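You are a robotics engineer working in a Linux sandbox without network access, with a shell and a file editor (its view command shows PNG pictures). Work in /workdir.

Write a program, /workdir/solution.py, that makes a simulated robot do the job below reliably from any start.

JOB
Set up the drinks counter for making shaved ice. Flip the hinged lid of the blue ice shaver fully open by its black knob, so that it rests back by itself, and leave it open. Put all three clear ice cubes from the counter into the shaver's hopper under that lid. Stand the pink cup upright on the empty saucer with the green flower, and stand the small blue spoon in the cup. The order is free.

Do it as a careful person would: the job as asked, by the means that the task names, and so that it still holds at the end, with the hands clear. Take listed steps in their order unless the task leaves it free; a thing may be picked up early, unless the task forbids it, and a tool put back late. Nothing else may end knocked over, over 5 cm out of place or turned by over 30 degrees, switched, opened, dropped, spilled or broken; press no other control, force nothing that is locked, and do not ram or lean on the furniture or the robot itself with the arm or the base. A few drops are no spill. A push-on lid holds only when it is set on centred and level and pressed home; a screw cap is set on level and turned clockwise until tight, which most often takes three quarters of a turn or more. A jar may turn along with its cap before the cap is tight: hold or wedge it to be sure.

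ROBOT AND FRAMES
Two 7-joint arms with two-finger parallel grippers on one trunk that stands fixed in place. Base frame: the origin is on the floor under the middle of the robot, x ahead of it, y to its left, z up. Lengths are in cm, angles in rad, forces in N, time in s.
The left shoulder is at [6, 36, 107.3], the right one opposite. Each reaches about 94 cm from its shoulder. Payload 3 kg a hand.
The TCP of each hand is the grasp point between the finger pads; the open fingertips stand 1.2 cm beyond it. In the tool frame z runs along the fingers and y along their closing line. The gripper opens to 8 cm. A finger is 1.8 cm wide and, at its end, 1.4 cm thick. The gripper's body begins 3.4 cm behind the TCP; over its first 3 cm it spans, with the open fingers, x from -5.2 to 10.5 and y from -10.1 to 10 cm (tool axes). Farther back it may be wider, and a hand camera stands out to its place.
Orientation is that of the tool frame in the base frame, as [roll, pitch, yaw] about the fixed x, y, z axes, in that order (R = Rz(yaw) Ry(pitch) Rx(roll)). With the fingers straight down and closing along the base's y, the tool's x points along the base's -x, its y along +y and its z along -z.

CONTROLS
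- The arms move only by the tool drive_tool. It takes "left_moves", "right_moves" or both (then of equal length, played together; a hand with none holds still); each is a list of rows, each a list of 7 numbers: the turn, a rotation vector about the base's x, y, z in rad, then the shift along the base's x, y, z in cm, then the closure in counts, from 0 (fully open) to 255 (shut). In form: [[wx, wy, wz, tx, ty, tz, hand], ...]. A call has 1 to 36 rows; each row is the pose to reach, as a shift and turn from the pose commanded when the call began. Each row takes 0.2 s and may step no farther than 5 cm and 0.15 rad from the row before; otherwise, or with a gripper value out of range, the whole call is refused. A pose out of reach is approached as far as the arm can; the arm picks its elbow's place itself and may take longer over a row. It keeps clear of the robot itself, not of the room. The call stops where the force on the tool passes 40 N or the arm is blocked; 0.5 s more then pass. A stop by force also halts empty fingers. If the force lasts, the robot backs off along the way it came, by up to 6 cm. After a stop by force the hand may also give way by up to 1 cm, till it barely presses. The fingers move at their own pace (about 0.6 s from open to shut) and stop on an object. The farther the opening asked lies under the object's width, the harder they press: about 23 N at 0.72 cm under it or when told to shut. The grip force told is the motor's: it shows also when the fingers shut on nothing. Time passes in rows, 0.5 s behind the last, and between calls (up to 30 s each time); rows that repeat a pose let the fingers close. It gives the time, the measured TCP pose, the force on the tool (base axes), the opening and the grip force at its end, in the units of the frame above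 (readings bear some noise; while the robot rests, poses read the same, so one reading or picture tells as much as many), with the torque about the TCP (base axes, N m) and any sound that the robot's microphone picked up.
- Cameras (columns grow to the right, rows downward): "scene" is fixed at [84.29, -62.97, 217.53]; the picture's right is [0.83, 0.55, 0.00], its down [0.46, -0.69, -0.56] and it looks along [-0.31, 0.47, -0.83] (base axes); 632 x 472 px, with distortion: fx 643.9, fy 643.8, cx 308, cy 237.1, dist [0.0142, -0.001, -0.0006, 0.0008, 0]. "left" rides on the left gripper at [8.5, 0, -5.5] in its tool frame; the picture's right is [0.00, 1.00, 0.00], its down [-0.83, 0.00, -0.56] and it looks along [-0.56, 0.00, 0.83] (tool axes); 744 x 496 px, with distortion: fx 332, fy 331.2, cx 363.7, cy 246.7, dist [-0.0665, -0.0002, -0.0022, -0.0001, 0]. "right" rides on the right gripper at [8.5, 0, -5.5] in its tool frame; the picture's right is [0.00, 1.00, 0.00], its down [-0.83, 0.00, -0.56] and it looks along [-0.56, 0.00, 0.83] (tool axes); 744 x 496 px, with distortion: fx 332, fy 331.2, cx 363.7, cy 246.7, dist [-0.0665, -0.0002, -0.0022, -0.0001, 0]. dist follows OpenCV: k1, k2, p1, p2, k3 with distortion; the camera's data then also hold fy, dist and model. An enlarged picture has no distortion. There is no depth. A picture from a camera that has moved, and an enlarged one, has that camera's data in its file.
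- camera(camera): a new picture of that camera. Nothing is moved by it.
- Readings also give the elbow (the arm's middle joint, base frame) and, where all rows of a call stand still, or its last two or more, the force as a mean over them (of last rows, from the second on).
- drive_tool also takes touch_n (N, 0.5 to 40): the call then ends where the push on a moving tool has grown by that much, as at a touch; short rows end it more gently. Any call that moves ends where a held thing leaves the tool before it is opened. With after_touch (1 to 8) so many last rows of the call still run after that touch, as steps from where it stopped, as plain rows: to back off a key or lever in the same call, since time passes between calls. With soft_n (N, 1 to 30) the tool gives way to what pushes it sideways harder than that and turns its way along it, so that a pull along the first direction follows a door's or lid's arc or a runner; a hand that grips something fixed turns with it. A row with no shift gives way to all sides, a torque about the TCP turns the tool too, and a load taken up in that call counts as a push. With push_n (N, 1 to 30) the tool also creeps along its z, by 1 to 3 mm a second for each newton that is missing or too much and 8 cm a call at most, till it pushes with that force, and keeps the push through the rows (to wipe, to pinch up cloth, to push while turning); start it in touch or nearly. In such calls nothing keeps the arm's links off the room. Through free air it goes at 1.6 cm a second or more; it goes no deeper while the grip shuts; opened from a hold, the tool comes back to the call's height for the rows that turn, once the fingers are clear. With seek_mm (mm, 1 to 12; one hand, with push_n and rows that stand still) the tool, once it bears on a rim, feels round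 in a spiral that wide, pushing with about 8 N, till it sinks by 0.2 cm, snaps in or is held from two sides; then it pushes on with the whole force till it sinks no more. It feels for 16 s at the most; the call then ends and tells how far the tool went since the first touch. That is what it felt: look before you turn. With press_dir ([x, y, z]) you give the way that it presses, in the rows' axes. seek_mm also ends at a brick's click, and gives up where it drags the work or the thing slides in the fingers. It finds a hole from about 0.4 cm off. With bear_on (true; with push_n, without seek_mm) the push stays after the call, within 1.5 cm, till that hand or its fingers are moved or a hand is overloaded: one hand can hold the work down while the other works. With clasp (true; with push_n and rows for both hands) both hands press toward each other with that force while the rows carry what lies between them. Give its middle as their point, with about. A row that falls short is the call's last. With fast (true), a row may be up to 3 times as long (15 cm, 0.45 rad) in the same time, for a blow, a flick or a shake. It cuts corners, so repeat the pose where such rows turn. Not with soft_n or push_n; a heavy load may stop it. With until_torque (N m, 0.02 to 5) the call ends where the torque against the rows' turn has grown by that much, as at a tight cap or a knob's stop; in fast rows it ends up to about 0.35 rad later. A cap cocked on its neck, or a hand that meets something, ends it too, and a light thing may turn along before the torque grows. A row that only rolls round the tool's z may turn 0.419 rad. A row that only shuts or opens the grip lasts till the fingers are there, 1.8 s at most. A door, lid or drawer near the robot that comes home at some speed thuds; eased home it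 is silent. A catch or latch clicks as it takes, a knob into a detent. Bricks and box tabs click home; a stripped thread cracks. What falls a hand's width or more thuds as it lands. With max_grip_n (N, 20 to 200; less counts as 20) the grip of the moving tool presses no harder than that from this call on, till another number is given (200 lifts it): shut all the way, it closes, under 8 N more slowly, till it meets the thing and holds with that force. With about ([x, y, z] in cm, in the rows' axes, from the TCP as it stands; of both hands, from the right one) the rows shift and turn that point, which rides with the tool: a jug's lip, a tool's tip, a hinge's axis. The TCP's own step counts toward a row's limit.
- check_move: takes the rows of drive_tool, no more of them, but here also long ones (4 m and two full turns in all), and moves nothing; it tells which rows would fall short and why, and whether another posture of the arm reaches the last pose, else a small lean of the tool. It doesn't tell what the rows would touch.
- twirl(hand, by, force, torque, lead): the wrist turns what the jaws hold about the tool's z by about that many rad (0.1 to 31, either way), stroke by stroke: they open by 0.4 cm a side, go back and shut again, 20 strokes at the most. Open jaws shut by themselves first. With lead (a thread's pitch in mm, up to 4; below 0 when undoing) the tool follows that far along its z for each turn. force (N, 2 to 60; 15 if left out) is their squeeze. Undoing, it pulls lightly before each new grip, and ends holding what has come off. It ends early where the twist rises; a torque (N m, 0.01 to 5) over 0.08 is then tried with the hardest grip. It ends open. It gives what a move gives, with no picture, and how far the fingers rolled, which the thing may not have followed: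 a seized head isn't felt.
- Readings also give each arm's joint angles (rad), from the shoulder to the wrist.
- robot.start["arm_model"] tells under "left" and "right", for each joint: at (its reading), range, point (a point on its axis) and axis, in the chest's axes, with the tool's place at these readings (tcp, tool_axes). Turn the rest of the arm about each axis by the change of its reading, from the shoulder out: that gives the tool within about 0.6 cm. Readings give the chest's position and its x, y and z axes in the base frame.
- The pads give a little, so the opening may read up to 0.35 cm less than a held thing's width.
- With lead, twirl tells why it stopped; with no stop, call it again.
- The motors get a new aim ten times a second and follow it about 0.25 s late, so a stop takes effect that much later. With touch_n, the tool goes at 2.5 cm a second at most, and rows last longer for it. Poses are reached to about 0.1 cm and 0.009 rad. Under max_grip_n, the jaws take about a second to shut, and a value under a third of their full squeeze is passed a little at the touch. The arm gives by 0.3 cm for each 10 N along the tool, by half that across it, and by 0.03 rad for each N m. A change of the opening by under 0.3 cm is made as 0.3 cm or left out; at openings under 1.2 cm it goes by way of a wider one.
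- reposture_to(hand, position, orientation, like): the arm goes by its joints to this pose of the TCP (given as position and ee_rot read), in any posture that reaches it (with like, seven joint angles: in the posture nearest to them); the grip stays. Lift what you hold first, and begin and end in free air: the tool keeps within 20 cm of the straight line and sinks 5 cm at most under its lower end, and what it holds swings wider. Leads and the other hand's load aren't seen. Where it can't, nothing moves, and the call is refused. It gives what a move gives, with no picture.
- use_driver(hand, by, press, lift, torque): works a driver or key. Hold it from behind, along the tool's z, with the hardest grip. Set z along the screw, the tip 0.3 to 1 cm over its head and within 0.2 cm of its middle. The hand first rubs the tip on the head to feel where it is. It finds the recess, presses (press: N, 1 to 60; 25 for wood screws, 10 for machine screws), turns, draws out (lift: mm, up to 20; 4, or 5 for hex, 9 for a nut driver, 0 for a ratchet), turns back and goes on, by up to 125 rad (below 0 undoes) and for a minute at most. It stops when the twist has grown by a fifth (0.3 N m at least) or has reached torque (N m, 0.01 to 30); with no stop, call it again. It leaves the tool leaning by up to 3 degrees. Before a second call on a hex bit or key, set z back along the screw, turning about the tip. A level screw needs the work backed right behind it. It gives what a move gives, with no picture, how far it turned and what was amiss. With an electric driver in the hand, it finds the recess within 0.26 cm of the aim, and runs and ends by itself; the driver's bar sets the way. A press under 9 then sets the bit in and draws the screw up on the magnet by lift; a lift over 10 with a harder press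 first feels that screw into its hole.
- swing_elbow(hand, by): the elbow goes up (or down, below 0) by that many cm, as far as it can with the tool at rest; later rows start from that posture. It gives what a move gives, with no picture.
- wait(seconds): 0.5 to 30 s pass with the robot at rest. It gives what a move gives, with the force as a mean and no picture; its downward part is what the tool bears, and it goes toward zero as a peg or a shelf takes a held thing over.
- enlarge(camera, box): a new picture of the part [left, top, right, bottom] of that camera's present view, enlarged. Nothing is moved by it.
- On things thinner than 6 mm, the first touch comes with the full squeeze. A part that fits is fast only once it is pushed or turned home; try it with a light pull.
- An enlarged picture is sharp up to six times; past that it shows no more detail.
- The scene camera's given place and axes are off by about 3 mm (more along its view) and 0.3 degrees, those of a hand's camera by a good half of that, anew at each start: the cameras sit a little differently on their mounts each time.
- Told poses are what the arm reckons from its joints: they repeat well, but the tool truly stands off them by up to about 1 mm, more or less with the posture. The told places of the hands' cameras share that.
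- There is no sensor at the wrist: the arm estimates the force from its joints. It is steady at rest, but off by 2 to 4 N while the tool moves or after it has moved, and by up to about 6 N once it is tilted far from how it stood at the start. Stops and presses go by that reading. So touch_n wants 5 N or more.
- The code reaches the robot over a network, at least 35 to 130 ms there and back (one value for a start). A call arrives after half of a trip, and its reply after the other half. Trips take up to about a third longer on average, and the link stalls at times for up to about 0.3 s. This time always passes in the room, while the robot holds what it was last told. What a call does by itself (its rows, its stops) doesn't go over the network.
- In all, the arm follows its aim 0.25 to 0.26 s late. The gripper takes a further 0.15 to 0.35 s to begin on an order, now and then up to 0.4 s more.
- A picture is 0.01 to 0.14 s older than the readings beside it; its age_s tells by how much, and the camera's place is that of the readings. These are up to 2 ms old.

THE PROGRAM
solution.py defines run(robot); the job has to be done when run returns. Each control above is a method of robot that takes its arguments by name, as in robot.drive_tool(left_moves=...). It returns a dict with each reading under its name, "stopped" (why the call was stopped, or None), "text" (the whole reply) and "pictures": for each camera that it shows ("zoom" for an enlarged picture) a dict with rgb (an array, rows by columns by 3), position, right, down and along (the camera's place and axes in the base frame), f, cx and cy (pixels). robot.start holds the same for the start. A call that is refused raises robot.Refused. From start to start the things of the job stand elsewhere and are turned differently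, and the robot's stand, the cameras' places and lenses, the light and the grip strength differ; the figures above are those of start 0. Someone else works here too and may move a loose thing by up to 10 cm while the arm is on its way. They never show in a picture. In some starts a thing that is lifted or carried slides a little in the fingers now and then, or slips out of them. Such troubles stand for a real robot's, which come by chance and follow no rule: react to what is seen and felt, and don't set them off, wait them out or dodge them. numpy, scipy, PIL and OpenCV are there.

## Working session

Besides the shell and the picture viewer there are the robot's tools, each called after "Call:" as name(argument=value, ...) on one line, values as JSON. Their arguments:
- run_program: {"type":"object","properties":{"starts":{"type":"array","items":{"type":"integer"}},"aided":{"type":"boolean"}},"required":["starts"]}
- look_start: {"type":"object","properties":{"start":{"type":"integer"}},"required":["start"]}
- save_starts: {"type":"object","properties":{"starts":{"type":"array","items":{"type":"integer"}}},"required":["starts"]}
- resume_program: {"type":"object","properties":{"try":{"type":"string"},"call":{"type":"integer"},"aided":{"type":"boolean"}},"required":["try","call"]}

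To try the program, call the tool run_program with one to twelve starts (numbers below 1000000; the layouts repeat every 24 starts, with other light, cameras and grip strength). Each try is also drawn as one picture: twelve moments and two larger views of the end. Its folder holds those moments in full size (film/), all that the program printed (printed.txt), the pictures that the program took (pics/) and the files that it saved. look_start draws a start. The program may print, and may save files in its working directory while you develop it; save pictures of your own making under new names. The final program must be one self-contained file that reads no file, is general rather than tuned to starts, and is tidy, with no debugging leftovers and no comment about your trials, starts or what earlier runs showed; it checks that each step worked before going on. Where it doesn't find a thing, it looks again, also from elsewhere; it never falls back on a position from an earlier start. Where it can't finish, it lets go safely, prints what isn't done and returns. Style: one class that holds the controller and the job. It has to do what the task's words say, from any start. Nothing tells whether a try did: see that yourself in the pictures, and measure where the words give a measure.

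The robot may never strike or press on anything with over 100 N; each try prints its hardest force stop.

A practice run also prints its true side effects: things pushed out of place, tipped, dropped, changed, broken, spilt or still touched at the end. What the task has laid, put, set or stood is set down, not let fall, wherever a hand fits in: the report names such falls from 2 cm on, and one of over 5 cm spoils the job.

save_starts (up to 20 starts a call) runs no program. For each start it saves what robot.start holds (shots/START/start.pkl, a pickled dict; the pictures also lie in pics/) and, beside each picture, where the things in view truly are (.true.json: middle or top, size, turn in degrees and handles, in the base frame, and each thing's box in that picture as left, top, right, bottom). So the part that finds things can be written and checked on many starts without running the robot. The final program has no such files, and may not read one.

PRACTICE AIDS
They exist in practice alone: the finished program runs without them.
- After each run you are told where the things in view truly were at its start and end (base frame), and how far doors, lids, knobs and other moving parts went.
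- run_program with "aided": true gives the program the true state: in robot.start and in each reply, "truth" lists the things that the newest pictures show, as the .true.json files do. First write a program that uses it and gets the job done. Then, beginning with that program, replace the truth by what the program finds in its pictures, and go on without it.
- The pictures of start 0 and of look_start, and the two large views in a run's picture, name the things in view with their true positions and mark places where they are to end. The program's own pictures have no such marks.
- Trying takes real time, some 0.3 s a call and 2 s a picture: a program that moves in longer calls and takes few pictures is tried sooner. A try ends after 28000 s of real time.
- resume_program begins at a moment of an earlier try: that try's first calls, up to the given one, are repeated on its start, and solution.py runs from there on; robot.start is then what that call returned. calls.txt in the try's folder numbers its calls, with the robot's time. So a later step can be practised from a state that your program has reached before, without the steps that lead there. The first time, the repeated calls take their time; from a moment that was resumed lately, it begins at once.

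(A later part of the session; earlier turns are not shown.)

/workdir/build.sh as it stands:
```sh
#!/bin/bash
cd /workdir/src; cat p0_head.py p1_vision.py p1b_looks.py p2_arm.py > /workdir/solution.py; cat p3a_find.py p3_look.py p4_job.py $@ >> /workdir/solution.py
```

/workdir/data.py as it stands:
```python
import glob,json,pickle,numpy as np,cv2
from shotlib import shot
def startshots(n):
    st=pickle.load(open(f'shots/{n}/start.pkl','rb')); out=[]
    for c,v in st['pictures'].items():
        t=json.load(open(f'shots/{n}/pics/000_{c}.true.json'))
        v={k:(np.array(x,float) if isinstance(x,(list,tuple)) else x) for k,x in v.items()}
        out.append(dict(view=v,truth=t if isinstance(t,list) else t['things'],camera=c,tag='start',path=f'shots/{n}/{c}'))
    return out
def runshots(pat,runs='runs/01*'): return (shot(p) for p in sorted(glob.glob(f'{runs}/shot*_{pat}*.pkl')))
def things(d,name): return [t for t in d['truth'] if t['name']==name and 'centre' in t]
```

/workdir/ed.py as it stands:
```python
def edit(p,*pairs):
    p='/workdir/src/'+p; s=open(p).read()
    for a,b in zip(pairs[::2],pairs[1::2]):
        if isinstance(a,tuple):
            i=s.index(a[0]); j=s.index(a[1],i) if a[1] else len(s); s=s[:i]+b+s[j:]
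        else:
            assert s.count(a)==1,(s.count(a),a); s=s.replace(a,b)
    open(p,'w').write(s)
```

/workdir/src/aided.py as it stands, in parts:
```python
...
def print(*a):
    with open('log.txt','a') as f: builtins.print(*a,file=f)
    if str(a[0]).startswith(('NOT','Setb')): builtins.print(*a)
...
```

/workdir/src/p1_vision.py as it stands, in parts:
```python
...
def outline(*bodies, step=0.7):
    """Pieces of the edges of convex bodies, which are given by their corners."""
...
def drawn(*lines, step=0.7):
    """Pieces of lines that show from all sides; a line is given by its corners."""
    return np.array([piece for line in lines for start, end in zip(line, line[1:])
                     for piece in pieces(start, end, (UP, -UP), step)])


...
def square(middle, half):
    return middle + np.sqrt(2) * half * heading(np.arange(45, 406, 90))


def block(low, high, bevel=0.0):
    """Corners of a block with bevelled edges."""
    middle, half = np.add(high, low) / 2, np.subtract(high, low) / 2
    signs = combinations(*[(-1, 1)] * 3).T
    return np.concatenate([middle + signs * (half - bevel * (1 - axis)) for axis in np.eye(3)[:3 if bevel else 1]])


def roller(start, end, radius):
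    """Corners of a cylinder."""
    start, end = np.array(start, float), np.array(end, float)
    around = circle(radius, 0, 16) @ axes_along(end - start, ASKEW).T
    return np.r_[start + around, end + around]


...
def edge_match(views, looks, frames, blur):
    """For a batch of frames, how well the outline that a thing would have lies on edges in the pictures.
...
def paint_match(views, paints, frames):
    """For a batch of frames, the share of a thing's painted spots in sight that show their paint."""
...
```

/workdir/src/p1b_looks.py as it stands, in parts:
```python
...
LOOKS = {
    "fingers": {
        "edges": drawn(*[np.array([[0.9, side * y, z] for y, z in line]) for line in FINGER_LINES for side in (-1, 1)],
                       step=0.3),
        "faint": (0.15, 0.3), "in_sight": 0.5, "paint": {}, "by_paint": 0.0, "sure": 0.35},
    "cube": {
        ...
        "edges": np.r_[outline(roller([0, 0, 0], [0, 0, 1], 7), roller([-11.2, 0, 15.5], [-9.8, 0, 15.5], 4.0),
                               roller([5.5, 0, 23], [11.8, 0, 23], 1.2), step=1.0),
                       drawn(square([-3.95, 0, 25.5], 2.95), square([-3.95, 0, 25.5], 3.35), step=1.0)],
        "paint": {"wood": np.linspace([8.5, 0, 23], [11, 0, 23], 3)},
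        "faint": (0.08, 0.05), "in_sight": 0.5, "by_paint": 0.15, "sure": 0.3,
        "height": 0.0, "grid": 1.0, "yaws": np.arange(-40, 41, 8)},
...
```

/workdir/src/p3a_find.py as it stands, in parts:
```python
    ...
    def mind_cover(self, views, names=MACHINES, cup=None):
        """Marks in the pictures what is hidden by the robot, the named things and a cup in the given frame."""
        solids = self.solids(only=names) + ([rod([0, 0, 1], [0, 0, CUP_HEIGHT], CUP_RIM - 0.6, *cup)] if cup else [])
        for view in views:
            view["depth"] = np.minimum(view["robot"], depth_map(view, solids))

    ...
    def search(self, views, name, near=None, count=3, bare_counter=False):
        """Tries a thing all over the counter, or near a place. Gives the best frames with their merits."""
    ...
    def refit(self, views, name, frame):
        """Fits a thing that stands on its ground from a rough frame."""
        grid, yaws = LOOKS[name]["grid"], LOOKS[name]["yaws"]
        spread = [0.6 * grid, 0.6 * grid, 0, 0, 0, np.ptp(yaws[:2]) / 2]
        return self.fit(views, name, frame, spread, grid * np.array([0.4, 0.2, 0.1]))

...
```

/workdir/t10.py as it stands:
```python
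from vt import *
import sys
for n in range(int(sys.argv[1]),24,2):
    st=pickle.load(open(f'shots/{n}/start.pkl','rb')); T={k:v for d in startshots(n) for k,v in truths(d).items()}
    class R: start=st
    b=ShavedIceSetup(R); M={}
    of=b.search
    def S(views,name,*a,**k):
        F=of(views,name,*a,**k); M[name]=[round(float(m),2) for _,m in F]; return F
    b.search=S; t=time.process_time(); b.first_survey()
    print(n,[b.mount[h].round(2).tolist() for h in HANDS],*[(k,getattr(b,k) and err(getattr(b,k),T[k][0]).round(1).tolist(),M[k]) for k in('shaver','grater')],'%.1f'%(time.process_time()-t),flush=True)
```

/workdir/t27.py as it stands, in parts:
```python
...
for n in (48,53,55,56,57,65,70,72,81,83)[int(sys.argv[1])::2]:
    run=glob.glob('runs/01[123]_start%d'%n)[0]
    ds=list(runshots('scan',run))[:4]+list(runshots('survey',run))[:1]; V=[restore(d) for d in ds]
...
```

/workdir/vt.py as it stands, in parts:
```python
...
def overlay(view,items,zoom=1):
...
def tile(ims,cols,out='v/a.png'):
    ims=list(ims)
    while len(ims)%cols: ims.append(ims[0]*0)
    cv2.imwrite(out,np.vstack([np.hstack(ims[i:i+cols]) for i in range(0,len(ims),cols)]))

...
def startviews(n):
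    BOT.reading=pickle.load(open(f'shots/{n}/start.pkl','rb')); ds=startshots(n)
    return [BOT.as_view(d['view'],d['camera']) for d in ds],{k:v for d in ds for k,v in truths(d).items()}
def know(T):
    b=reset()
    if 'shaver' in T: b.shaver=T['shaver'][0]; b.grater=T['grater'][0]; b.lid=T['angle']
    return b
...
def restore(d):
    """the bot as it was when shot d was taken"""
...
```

```bash
cd /workdir && cat > t28.py <<'E'
from vt import *
import sys
parts={'foot':outline(roller([0, 0, 0], [0, 0, 1], 7),step=1.0),'mouth':outline(roller([-11.2, 0, 15.5], [-9.8, 0, 15.5], 4.0),step=1.0),'handle':outline(roller([5.5, 0, 23], [11.8, 0, 23], 1.2),step=1.0),'chute':drawn(square([-3.95, 0, 25.5], 2.95), square([-3.95, 0, 25.5], 3.35), step=1.0),
 'drum':outline(roller([-9.8,0,15.5],[3,0,15.5],4.2),step=1.0),'box':outline(block([-7.35,-3.45,19],[-0.55,3.45,25.5]),step=1.0)}
ims=[]
for n in (81,55,83):
    run=glob.glob('runs/01[123]_start%d'%n)[0]
    ds=list(runshots('scan',run))[:4]+list(runshots('survey',run))[:1]; V=[restore(d) for d in ds]
    S,T=startviews(n); b=know(T); b.lid=0.0; g=T['grater'][0]; b.grater=None
    b.mind_cover(S+V,['shaver','lid'])
    for vs in (S,V):
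        F=b.search(vs,'grater',count=5); tr=b.refit(vs,'grater',g)[0]; fa=[f for f,m in F if np.linalg.norm(f[0]-g[0])>4][0]
        for f in (tr,fa):
            fr=(f[0][None],f[1][None])
            print(n,f[0],{k:round(float(edge_match(vs,dict(LOOKS['grater'],edges=e),fr,0.1)[0]),2) for k,e in parts.items()},paint_match(vs,LOOKS['grater']['paint'],fr))
        if n==81: ims+=[cv2.resize(overlay(v,[('grater',tr,(0,255,0)),('grater',fa,(0,0,255))]),(620,420)) for v in (vs if vs is S else vs[2:3])]
tile(ims,2)
E
rm -f v/a.png; python3 t28.py
```

```text
81 [63.99 30.21 90.  ] {'foot': 0.2, 'mouth': 0.31, 'handle': 0.53, 'chute': 0.4, 'drum': 0.18, 'box': 0.22} [1.]
81 [43.64 53.23 90.  ] {'foot': 0.3, 'mouth': 0.17, 'handle': 0.12, 'chute': 0.04, 'drum': -0.02, 'box': 0.04} [1.]
81 [63.95 29.86 90.  ] {'foot': 0.22, 'mouth': 0.2, 'handle': 0.63, 'chute': 0.48, 'drum': 0.23, 'box': 0.3} [1.]
81 [43.32 51.24 90.  ] {'foot': 0.3, 'mouth': 0.12, 'handle': 0.13, 'chute': 0.11, 'drum': 0.01, 'box': -0.06} [1.]
55 [63.85 29.8  90.  ] {'foot': 0.19, 'mouth': 0.35, 'handle': 0.52, 'chute': 0.35, 'drum': 0.18, 'box': 0.14} [0.62]
55 [42.96 53.16 90.  ] {'foot': 0.28, 'mouth': 0.39, 'handle': 0.23, 'chute': -0.0, 'drum': 0.06, 'box': -0.03} [1.]
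55 [64.02 29.92 90.  ] {'foot': 0.17, 'mouth': 0.33, 'handle': 0.49, 'chute': 0.49, 'drum': 0.3, 'box': 0.24} [0.71]
55 [45.04 51.33 90.  ] {'foot': 0.3, 'mouth': 0.19, 'handle': 0.1, 'chute': 0.22, 'drum': 0.01, 'box': -0.03} [1.]
83 [68.76 25.16 90.  ] {'foot': 0.23, 'mouth': 0.35, 'handle': 0.33, 'chute': 0.3, 'drum': 0.18, 'box': 0.25} [0.3]
83 [51.69 45.92 90.  ] {'foot': 0.27, 'mouth': 0.06, 'handle': 0.08, 'chute': 0.14, 'drum': 0.07, 'box': 0.01} [0.85]
83 [68.81 24.66 90.  ] {'foot': 0.19, 'mouth': 0.43, 'handle': 0.11, 'chute': 0.34, 'drum': 0.25, 'box': 0.25} [0.71]
83 [53.03 46.9  90.  ] {'foot': 0.29, 'mouth': 0.02, 'handle': -0.0, 'chute': 0.06, 'drum': 0.03, 'box': 0.01} [0.96]
```

View /workdir/v/a.png

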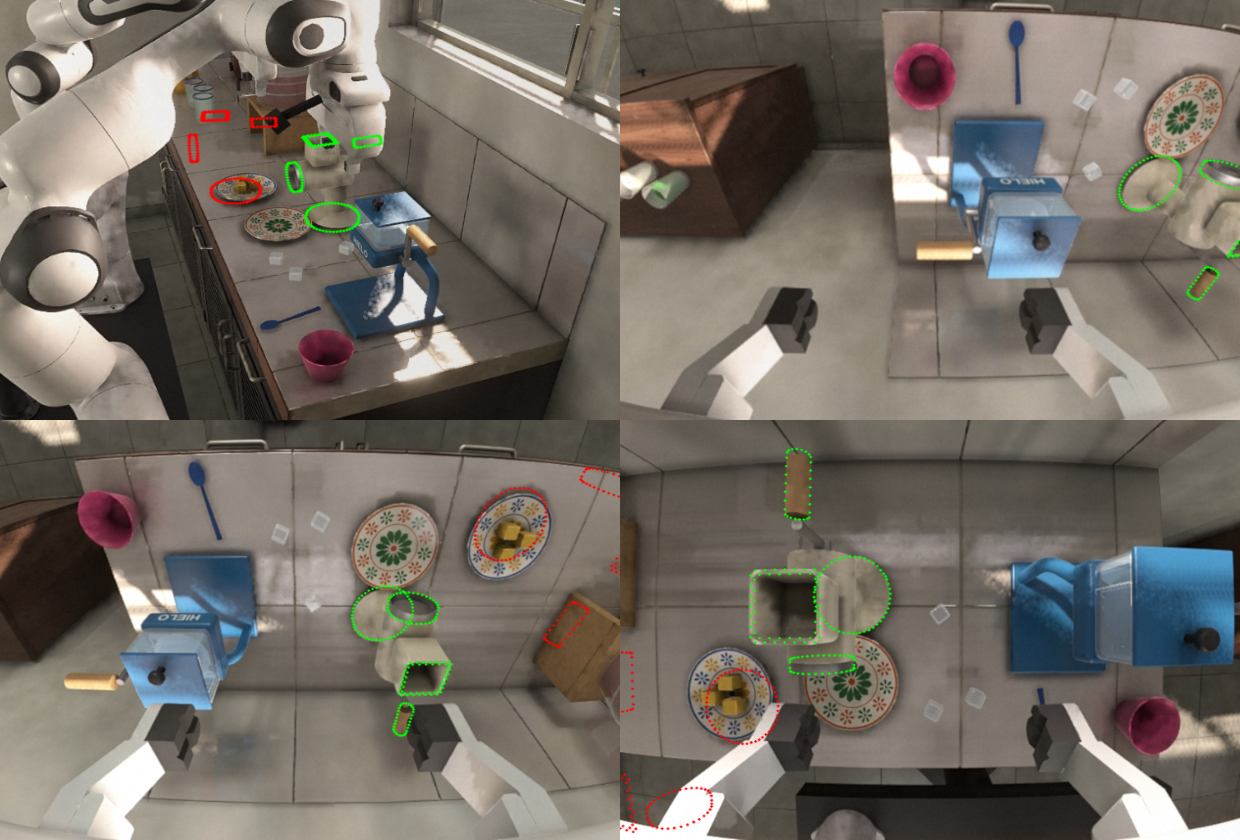

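```bash
cd /workdir && cat > t29.py <<'E'
from vt import *
import sys
P={'foot':outline(roller([0, 0, 0], [0, 0, 1], 7),step=1.0),'mouth':outline(roller([-11.2, 0, 15.5], [-9.8, 0, 15.5], 4.0),step=1.0),'handle':outline(roller([5.5, 0, 23], [11.8, 0, 23], 1.2),step=1.0),'chute':drawn(square([-3.95, 0, 25.5], 2.95), square([-3.95, 0, 25.5], 3.35), step=1.0),
 'drum':outline(roller([-9.8,0,15.5],[3,0,15.5],4.2),step=1.0),'box':outline(block([-7.35,-3.45,19],[-0.55,3.45,25.5]),step=1.0)}
D=[]
for n in (48,53,55,56,57,65,70,72,81,83):
    run=glob.glob('runs/01[123]_start%d'%n)[0]
    ds=list(runshots('scan',run))[:4]+list(runshots('survey',run))[:1]; V=[restore(d) for d in ds]
    S,T=startviews(n); b=know(T); b.lid=0.0; b.grater=None; b.mind_cover(S+V,['shaver','lid']); D.append((S,V,T))
for names,bp in [(('foot','mouth','handle','chute'),0.0),(('mouth','handle','chute'),0.0),(('foot','mouth','handle','chute','drum','box'),0.0),(('mouth','handle','chute','drum','box'),0.0)][int(sys.argv[1])::2]:
    LOOKS['grater']['edges']=np.concatenate([P[k] for k in names]); LOOKS['grater']['by_paint']=bp; print(names,bp)
    for k in (0,1):
        o=''
        for d in D:
            b=know(d[2]); b.grater=None; g=d[2]['grater'][0][0]; F=b.search(d[k],'grater',count=5)
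            o+=' %.2f/%.2f'%(max([m for f,m in F if np.linalg.norm(f[0]-g)<1.5],default=0),max([m for f,m in F if np.linalg.norm(f[0]-g)>4],default=0))
        print(o,flush=True)
E
python3 t29.py 0 > o0 2>&1 & python3 t29.py 1 > o1 2>&1; wait; cat o0 o1
```

```text
('foot', 'mouth', 'handle', 'chute') 0.0
 0.35/0.12 0.36/0.15 0.33/0.20 0.33/0.13 0.34/0.18 0.34/0.13 0.36/0.13 0.38/0.18 0.32/0.25 0.29/0.17
 0.28/0.17 0.30/0.16 0.32/0.27 0.29/0.16 0.30/0.27 0.31/0.18 0.00/0.15 0.35/0.22 0.33/0.21 0.33/0.19
('foot', 'mouth', 'handle', 'chute', 'drum', 'box') 0.0
 0.29/0.10 0.32/0.10 0.29/0.17 0.28/0.10 0.31/0.15 0.32/0.10 0.33/0.13 0.34/0.14 0.27/0.17 0.26/0.13
 0.26/0.12 0.29/0.12 0.32/0.13 0.26/0.13 0.31/0.14 0.32/0.08 0.00/0.12 0.32/0.17 0.30/0.13 0.32/0.11
('mouth', 'handle', 'chute') 0.0
 0.40/0.16 0.42/0.16 0.40/0.36 0.35/0.14 0.39/0.16 0.40/0.11 0.44/0.21 0.50/0.21 0.39/0.26 0.32/0.18
 0.35/0.12 0.37/0.17 0.44/0.25 0.34/0.14 0.43/0.20 0.42/0.14 0.00/0.24 0.46/0.19 0.41/0.21 0.44/0.22
('mouth', 'handle', 'chute', 'drum', 'box') 0.0
 0.31/0.11 0.35/0.10 0.32/0.27 0.27/0.11 0.32/0.13 0.34/0.09 0.36/0.18 0.38/0.19 0.29/0.16 0.27/0.14
 0.29/0.10 0.33/0.10 0.37/0.13 0.27/0.10 0.36/0.11 0.36/0.11 0.00/0.12 0.36/0.13 0.33/0.12 0.36/0.16
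```

```bash
cd /workdir && python3 - <<'E'
from ed import edit
edit('p1b_looks.py','''                               roller([5.5, 0, 23], [11.8, 0, 23], 1.2), step=1.0),
''','''                               roller([-9.8, 0, 15.5], [3, 0, 15.5], 4.2), roller([5.5, 0, 23], [11.8, 0, 23], 1.2),
                               block([-7.35, -3.45, 19], [-0.55, 3.45, 25.5]), step=1.0),
''','''"by_paint": 0.15, "sure": 0.3,''','''"by_paint": 0.0, "sure": 0.2,''')
E
python3 t10.py 0 > o0 2>&1 & python3 t10.py 1 > o1 2>&1; wait; cat o0 o1 | sed 's/\[\[.*\]\] //' | sort -n
```

```text
0 ('shaver', [0.1, -0.2, -0.9], [0.42, 0.42, 0.41]) ('grater', [-0.0, -0.2, 0.2], [0.26, 0.12, 0.11]) 5.0
1 ('shaver', [-0.0, -0.0, 0.6], [0.53, 0.53, 0.29]) ('grater', [-0.1, -0.2, -0.3], [0.32, 0.13, 0.11]) 6.0
2 ('shaver', [0.1, 0.1, -0.2], [0.55, 0.55, 0.55]) ('grater', [-0.1, 0.1, -0.0], [0.37, 0.09, 0.09]) 5.5
3 ('shaver', [0.2, -0.1, -0.1], [0.53, 0.53, 0.53]) ('grater', [0.1, -0.1, 0.0], [0.35, 0.35, 0.11]) 6.9
4 ('shaver', [-0.1, -0.1, -0.2], [0.56, 0.56, 0.56]) ('grater', [-0.1, -0.1, -0.1], [0.37, 0.37, 0.11]) 5.6
5 ('shaver', [-0.0, -0.1, 0.1], [0.49, 0.49, 0.49]) ('grater', [-0.2, -0.0, 0.1], [0.29, 0.16, 0.12]) 5.3
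6 ('shaver', [-0.2, -0.0, 0.1], [0.47, 0.47, 0.47]) ('grater', [-0.2, -0.5, -2.2], [0.21, 0.17, 0.13]) 5.4
7 ('shaver', [-0.1, 0.0, 0.1], [0.53, 0.53, 0.53]) ('grater', [-0.4, 0.0, 0.8], [0.33, 0.33, 0.12]) 5.3
8 ('shaver', [-0.3, 0.1, 0.3], [0.53, 0.53, 0.53]) ('grater', [-0.1, 0.0, -0.1], [0.32, 0.11, 0.11]) 4.2
9 ('shaver', [0.0, -0.2, -0.2], [0.5, 0.5, 0.49]) ('grater', [0.0, -0.0, -0.2], [0.29, 0.14, 0.12]) 4.2
10 ('shaver', [0.0, -0.0, 0.0], [0.47, 0.47, 0.47]) ('grater', [-0.2, 0.0, 0.1], [0.28, 0.13, 0.11]) 6.8
11 ('shaver', [-0.1, -0.1, -0.3], [0.55, 0.55, 0.55]) ('grater', [-0.3, -0.0, 0.3], [0.3, 0.3, 0.11]) 7.0
12 ('shaver', [-0.1, -0.1, 0.3], [0.56, 0.56, 0.56]) ('grater', [-0.1, -0.1, 0.1], [0.38, 0.38, 0.16]) 6.0
13 ('shaver', [-0.0, 0.1, 0.2], [0.47, 0.47, 0.25]) ('grater', [-0.0, 0.1, 0.9], [0.26, 0.26, 0.08]) 6.2
14 ('shaver', [0.1, 0.0, -0.2], [0.51, 0.51, 0.51]) ('grater', [-0.1, 0.1, -0.3], [0.31, 0.31, 0.15]) 6.8
15 ('shaver', [0.1, -0.3, -0.4], [0.49, 0.49, 0.49]) ('grater', [-0.0, -0.1, -0.2], [0.28, 0.1, 0.1]) 5.7
16 ('shaver', [-0.1, 0.1, -0.0], [0.47, 0.47, 0.47]) ('grater', [-0.2, -0.1, -1.1], [0.27, 0.12, 0.12]) 6.0
17 ('shaver', [-0.1, -0.0, 0.2], [0.56, 0.56, 0.56]) ('grater', [-0.2, -0.1, 0.3], [0.38, 0.38, 0.08]) 5.1
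18 ('shaver', [-0.0, -0.2, 0.1], [0.54, 0.54, 0.53]) ('grater', [0.0, -0.2, -0.2], [0.3, 0.3, 0.09]) 7.7
19 ('shaver', [-0.1, 0.2, 0.2], [0.52, 0.52, 0.52]) ('grater', [-0.2, 0.3, 0.6], [0.31, 0.11, 0.11]) 7.8
20 ('shaver', [-0.1, -0.0, -0.8], [0.45, 0.45, 0.45]) ('grater', [-0.3, -0.1, -0.0], [0.31, 0.16, 0.09]) 8.0
21 ('shaver', [-0.1, -0.2, -0.7], [0.56, 0.56, 0.56]) ('grater', [-0.1, -0.2, -0.1], [0.33, 0.33, 0.1]) 13.4
22 ('shaver', [0.1, -0.4, -0.4], [0.54, 0.52, 0.51]) ('grater', [-0.3, -0.4, -0.1], [0.29, 0.29, 0.08]) 9.1
23 ('shaver', [-0.1, -0.1, 0.3], [0.55, 0.55, 0.55]) ('grater', [-0.2, -0.1, -0.5], [0.33, 0.33, 0.11]) 5.5
```

```bash
cd /workdir && sed -i 's/"by_paint": 0.0, "sure": 0.2,/"by_paint": 0.0, "sure": 0.18,/' src/p1b_looks.py && ./build.sh aided.py
```

```text
(no output)
```

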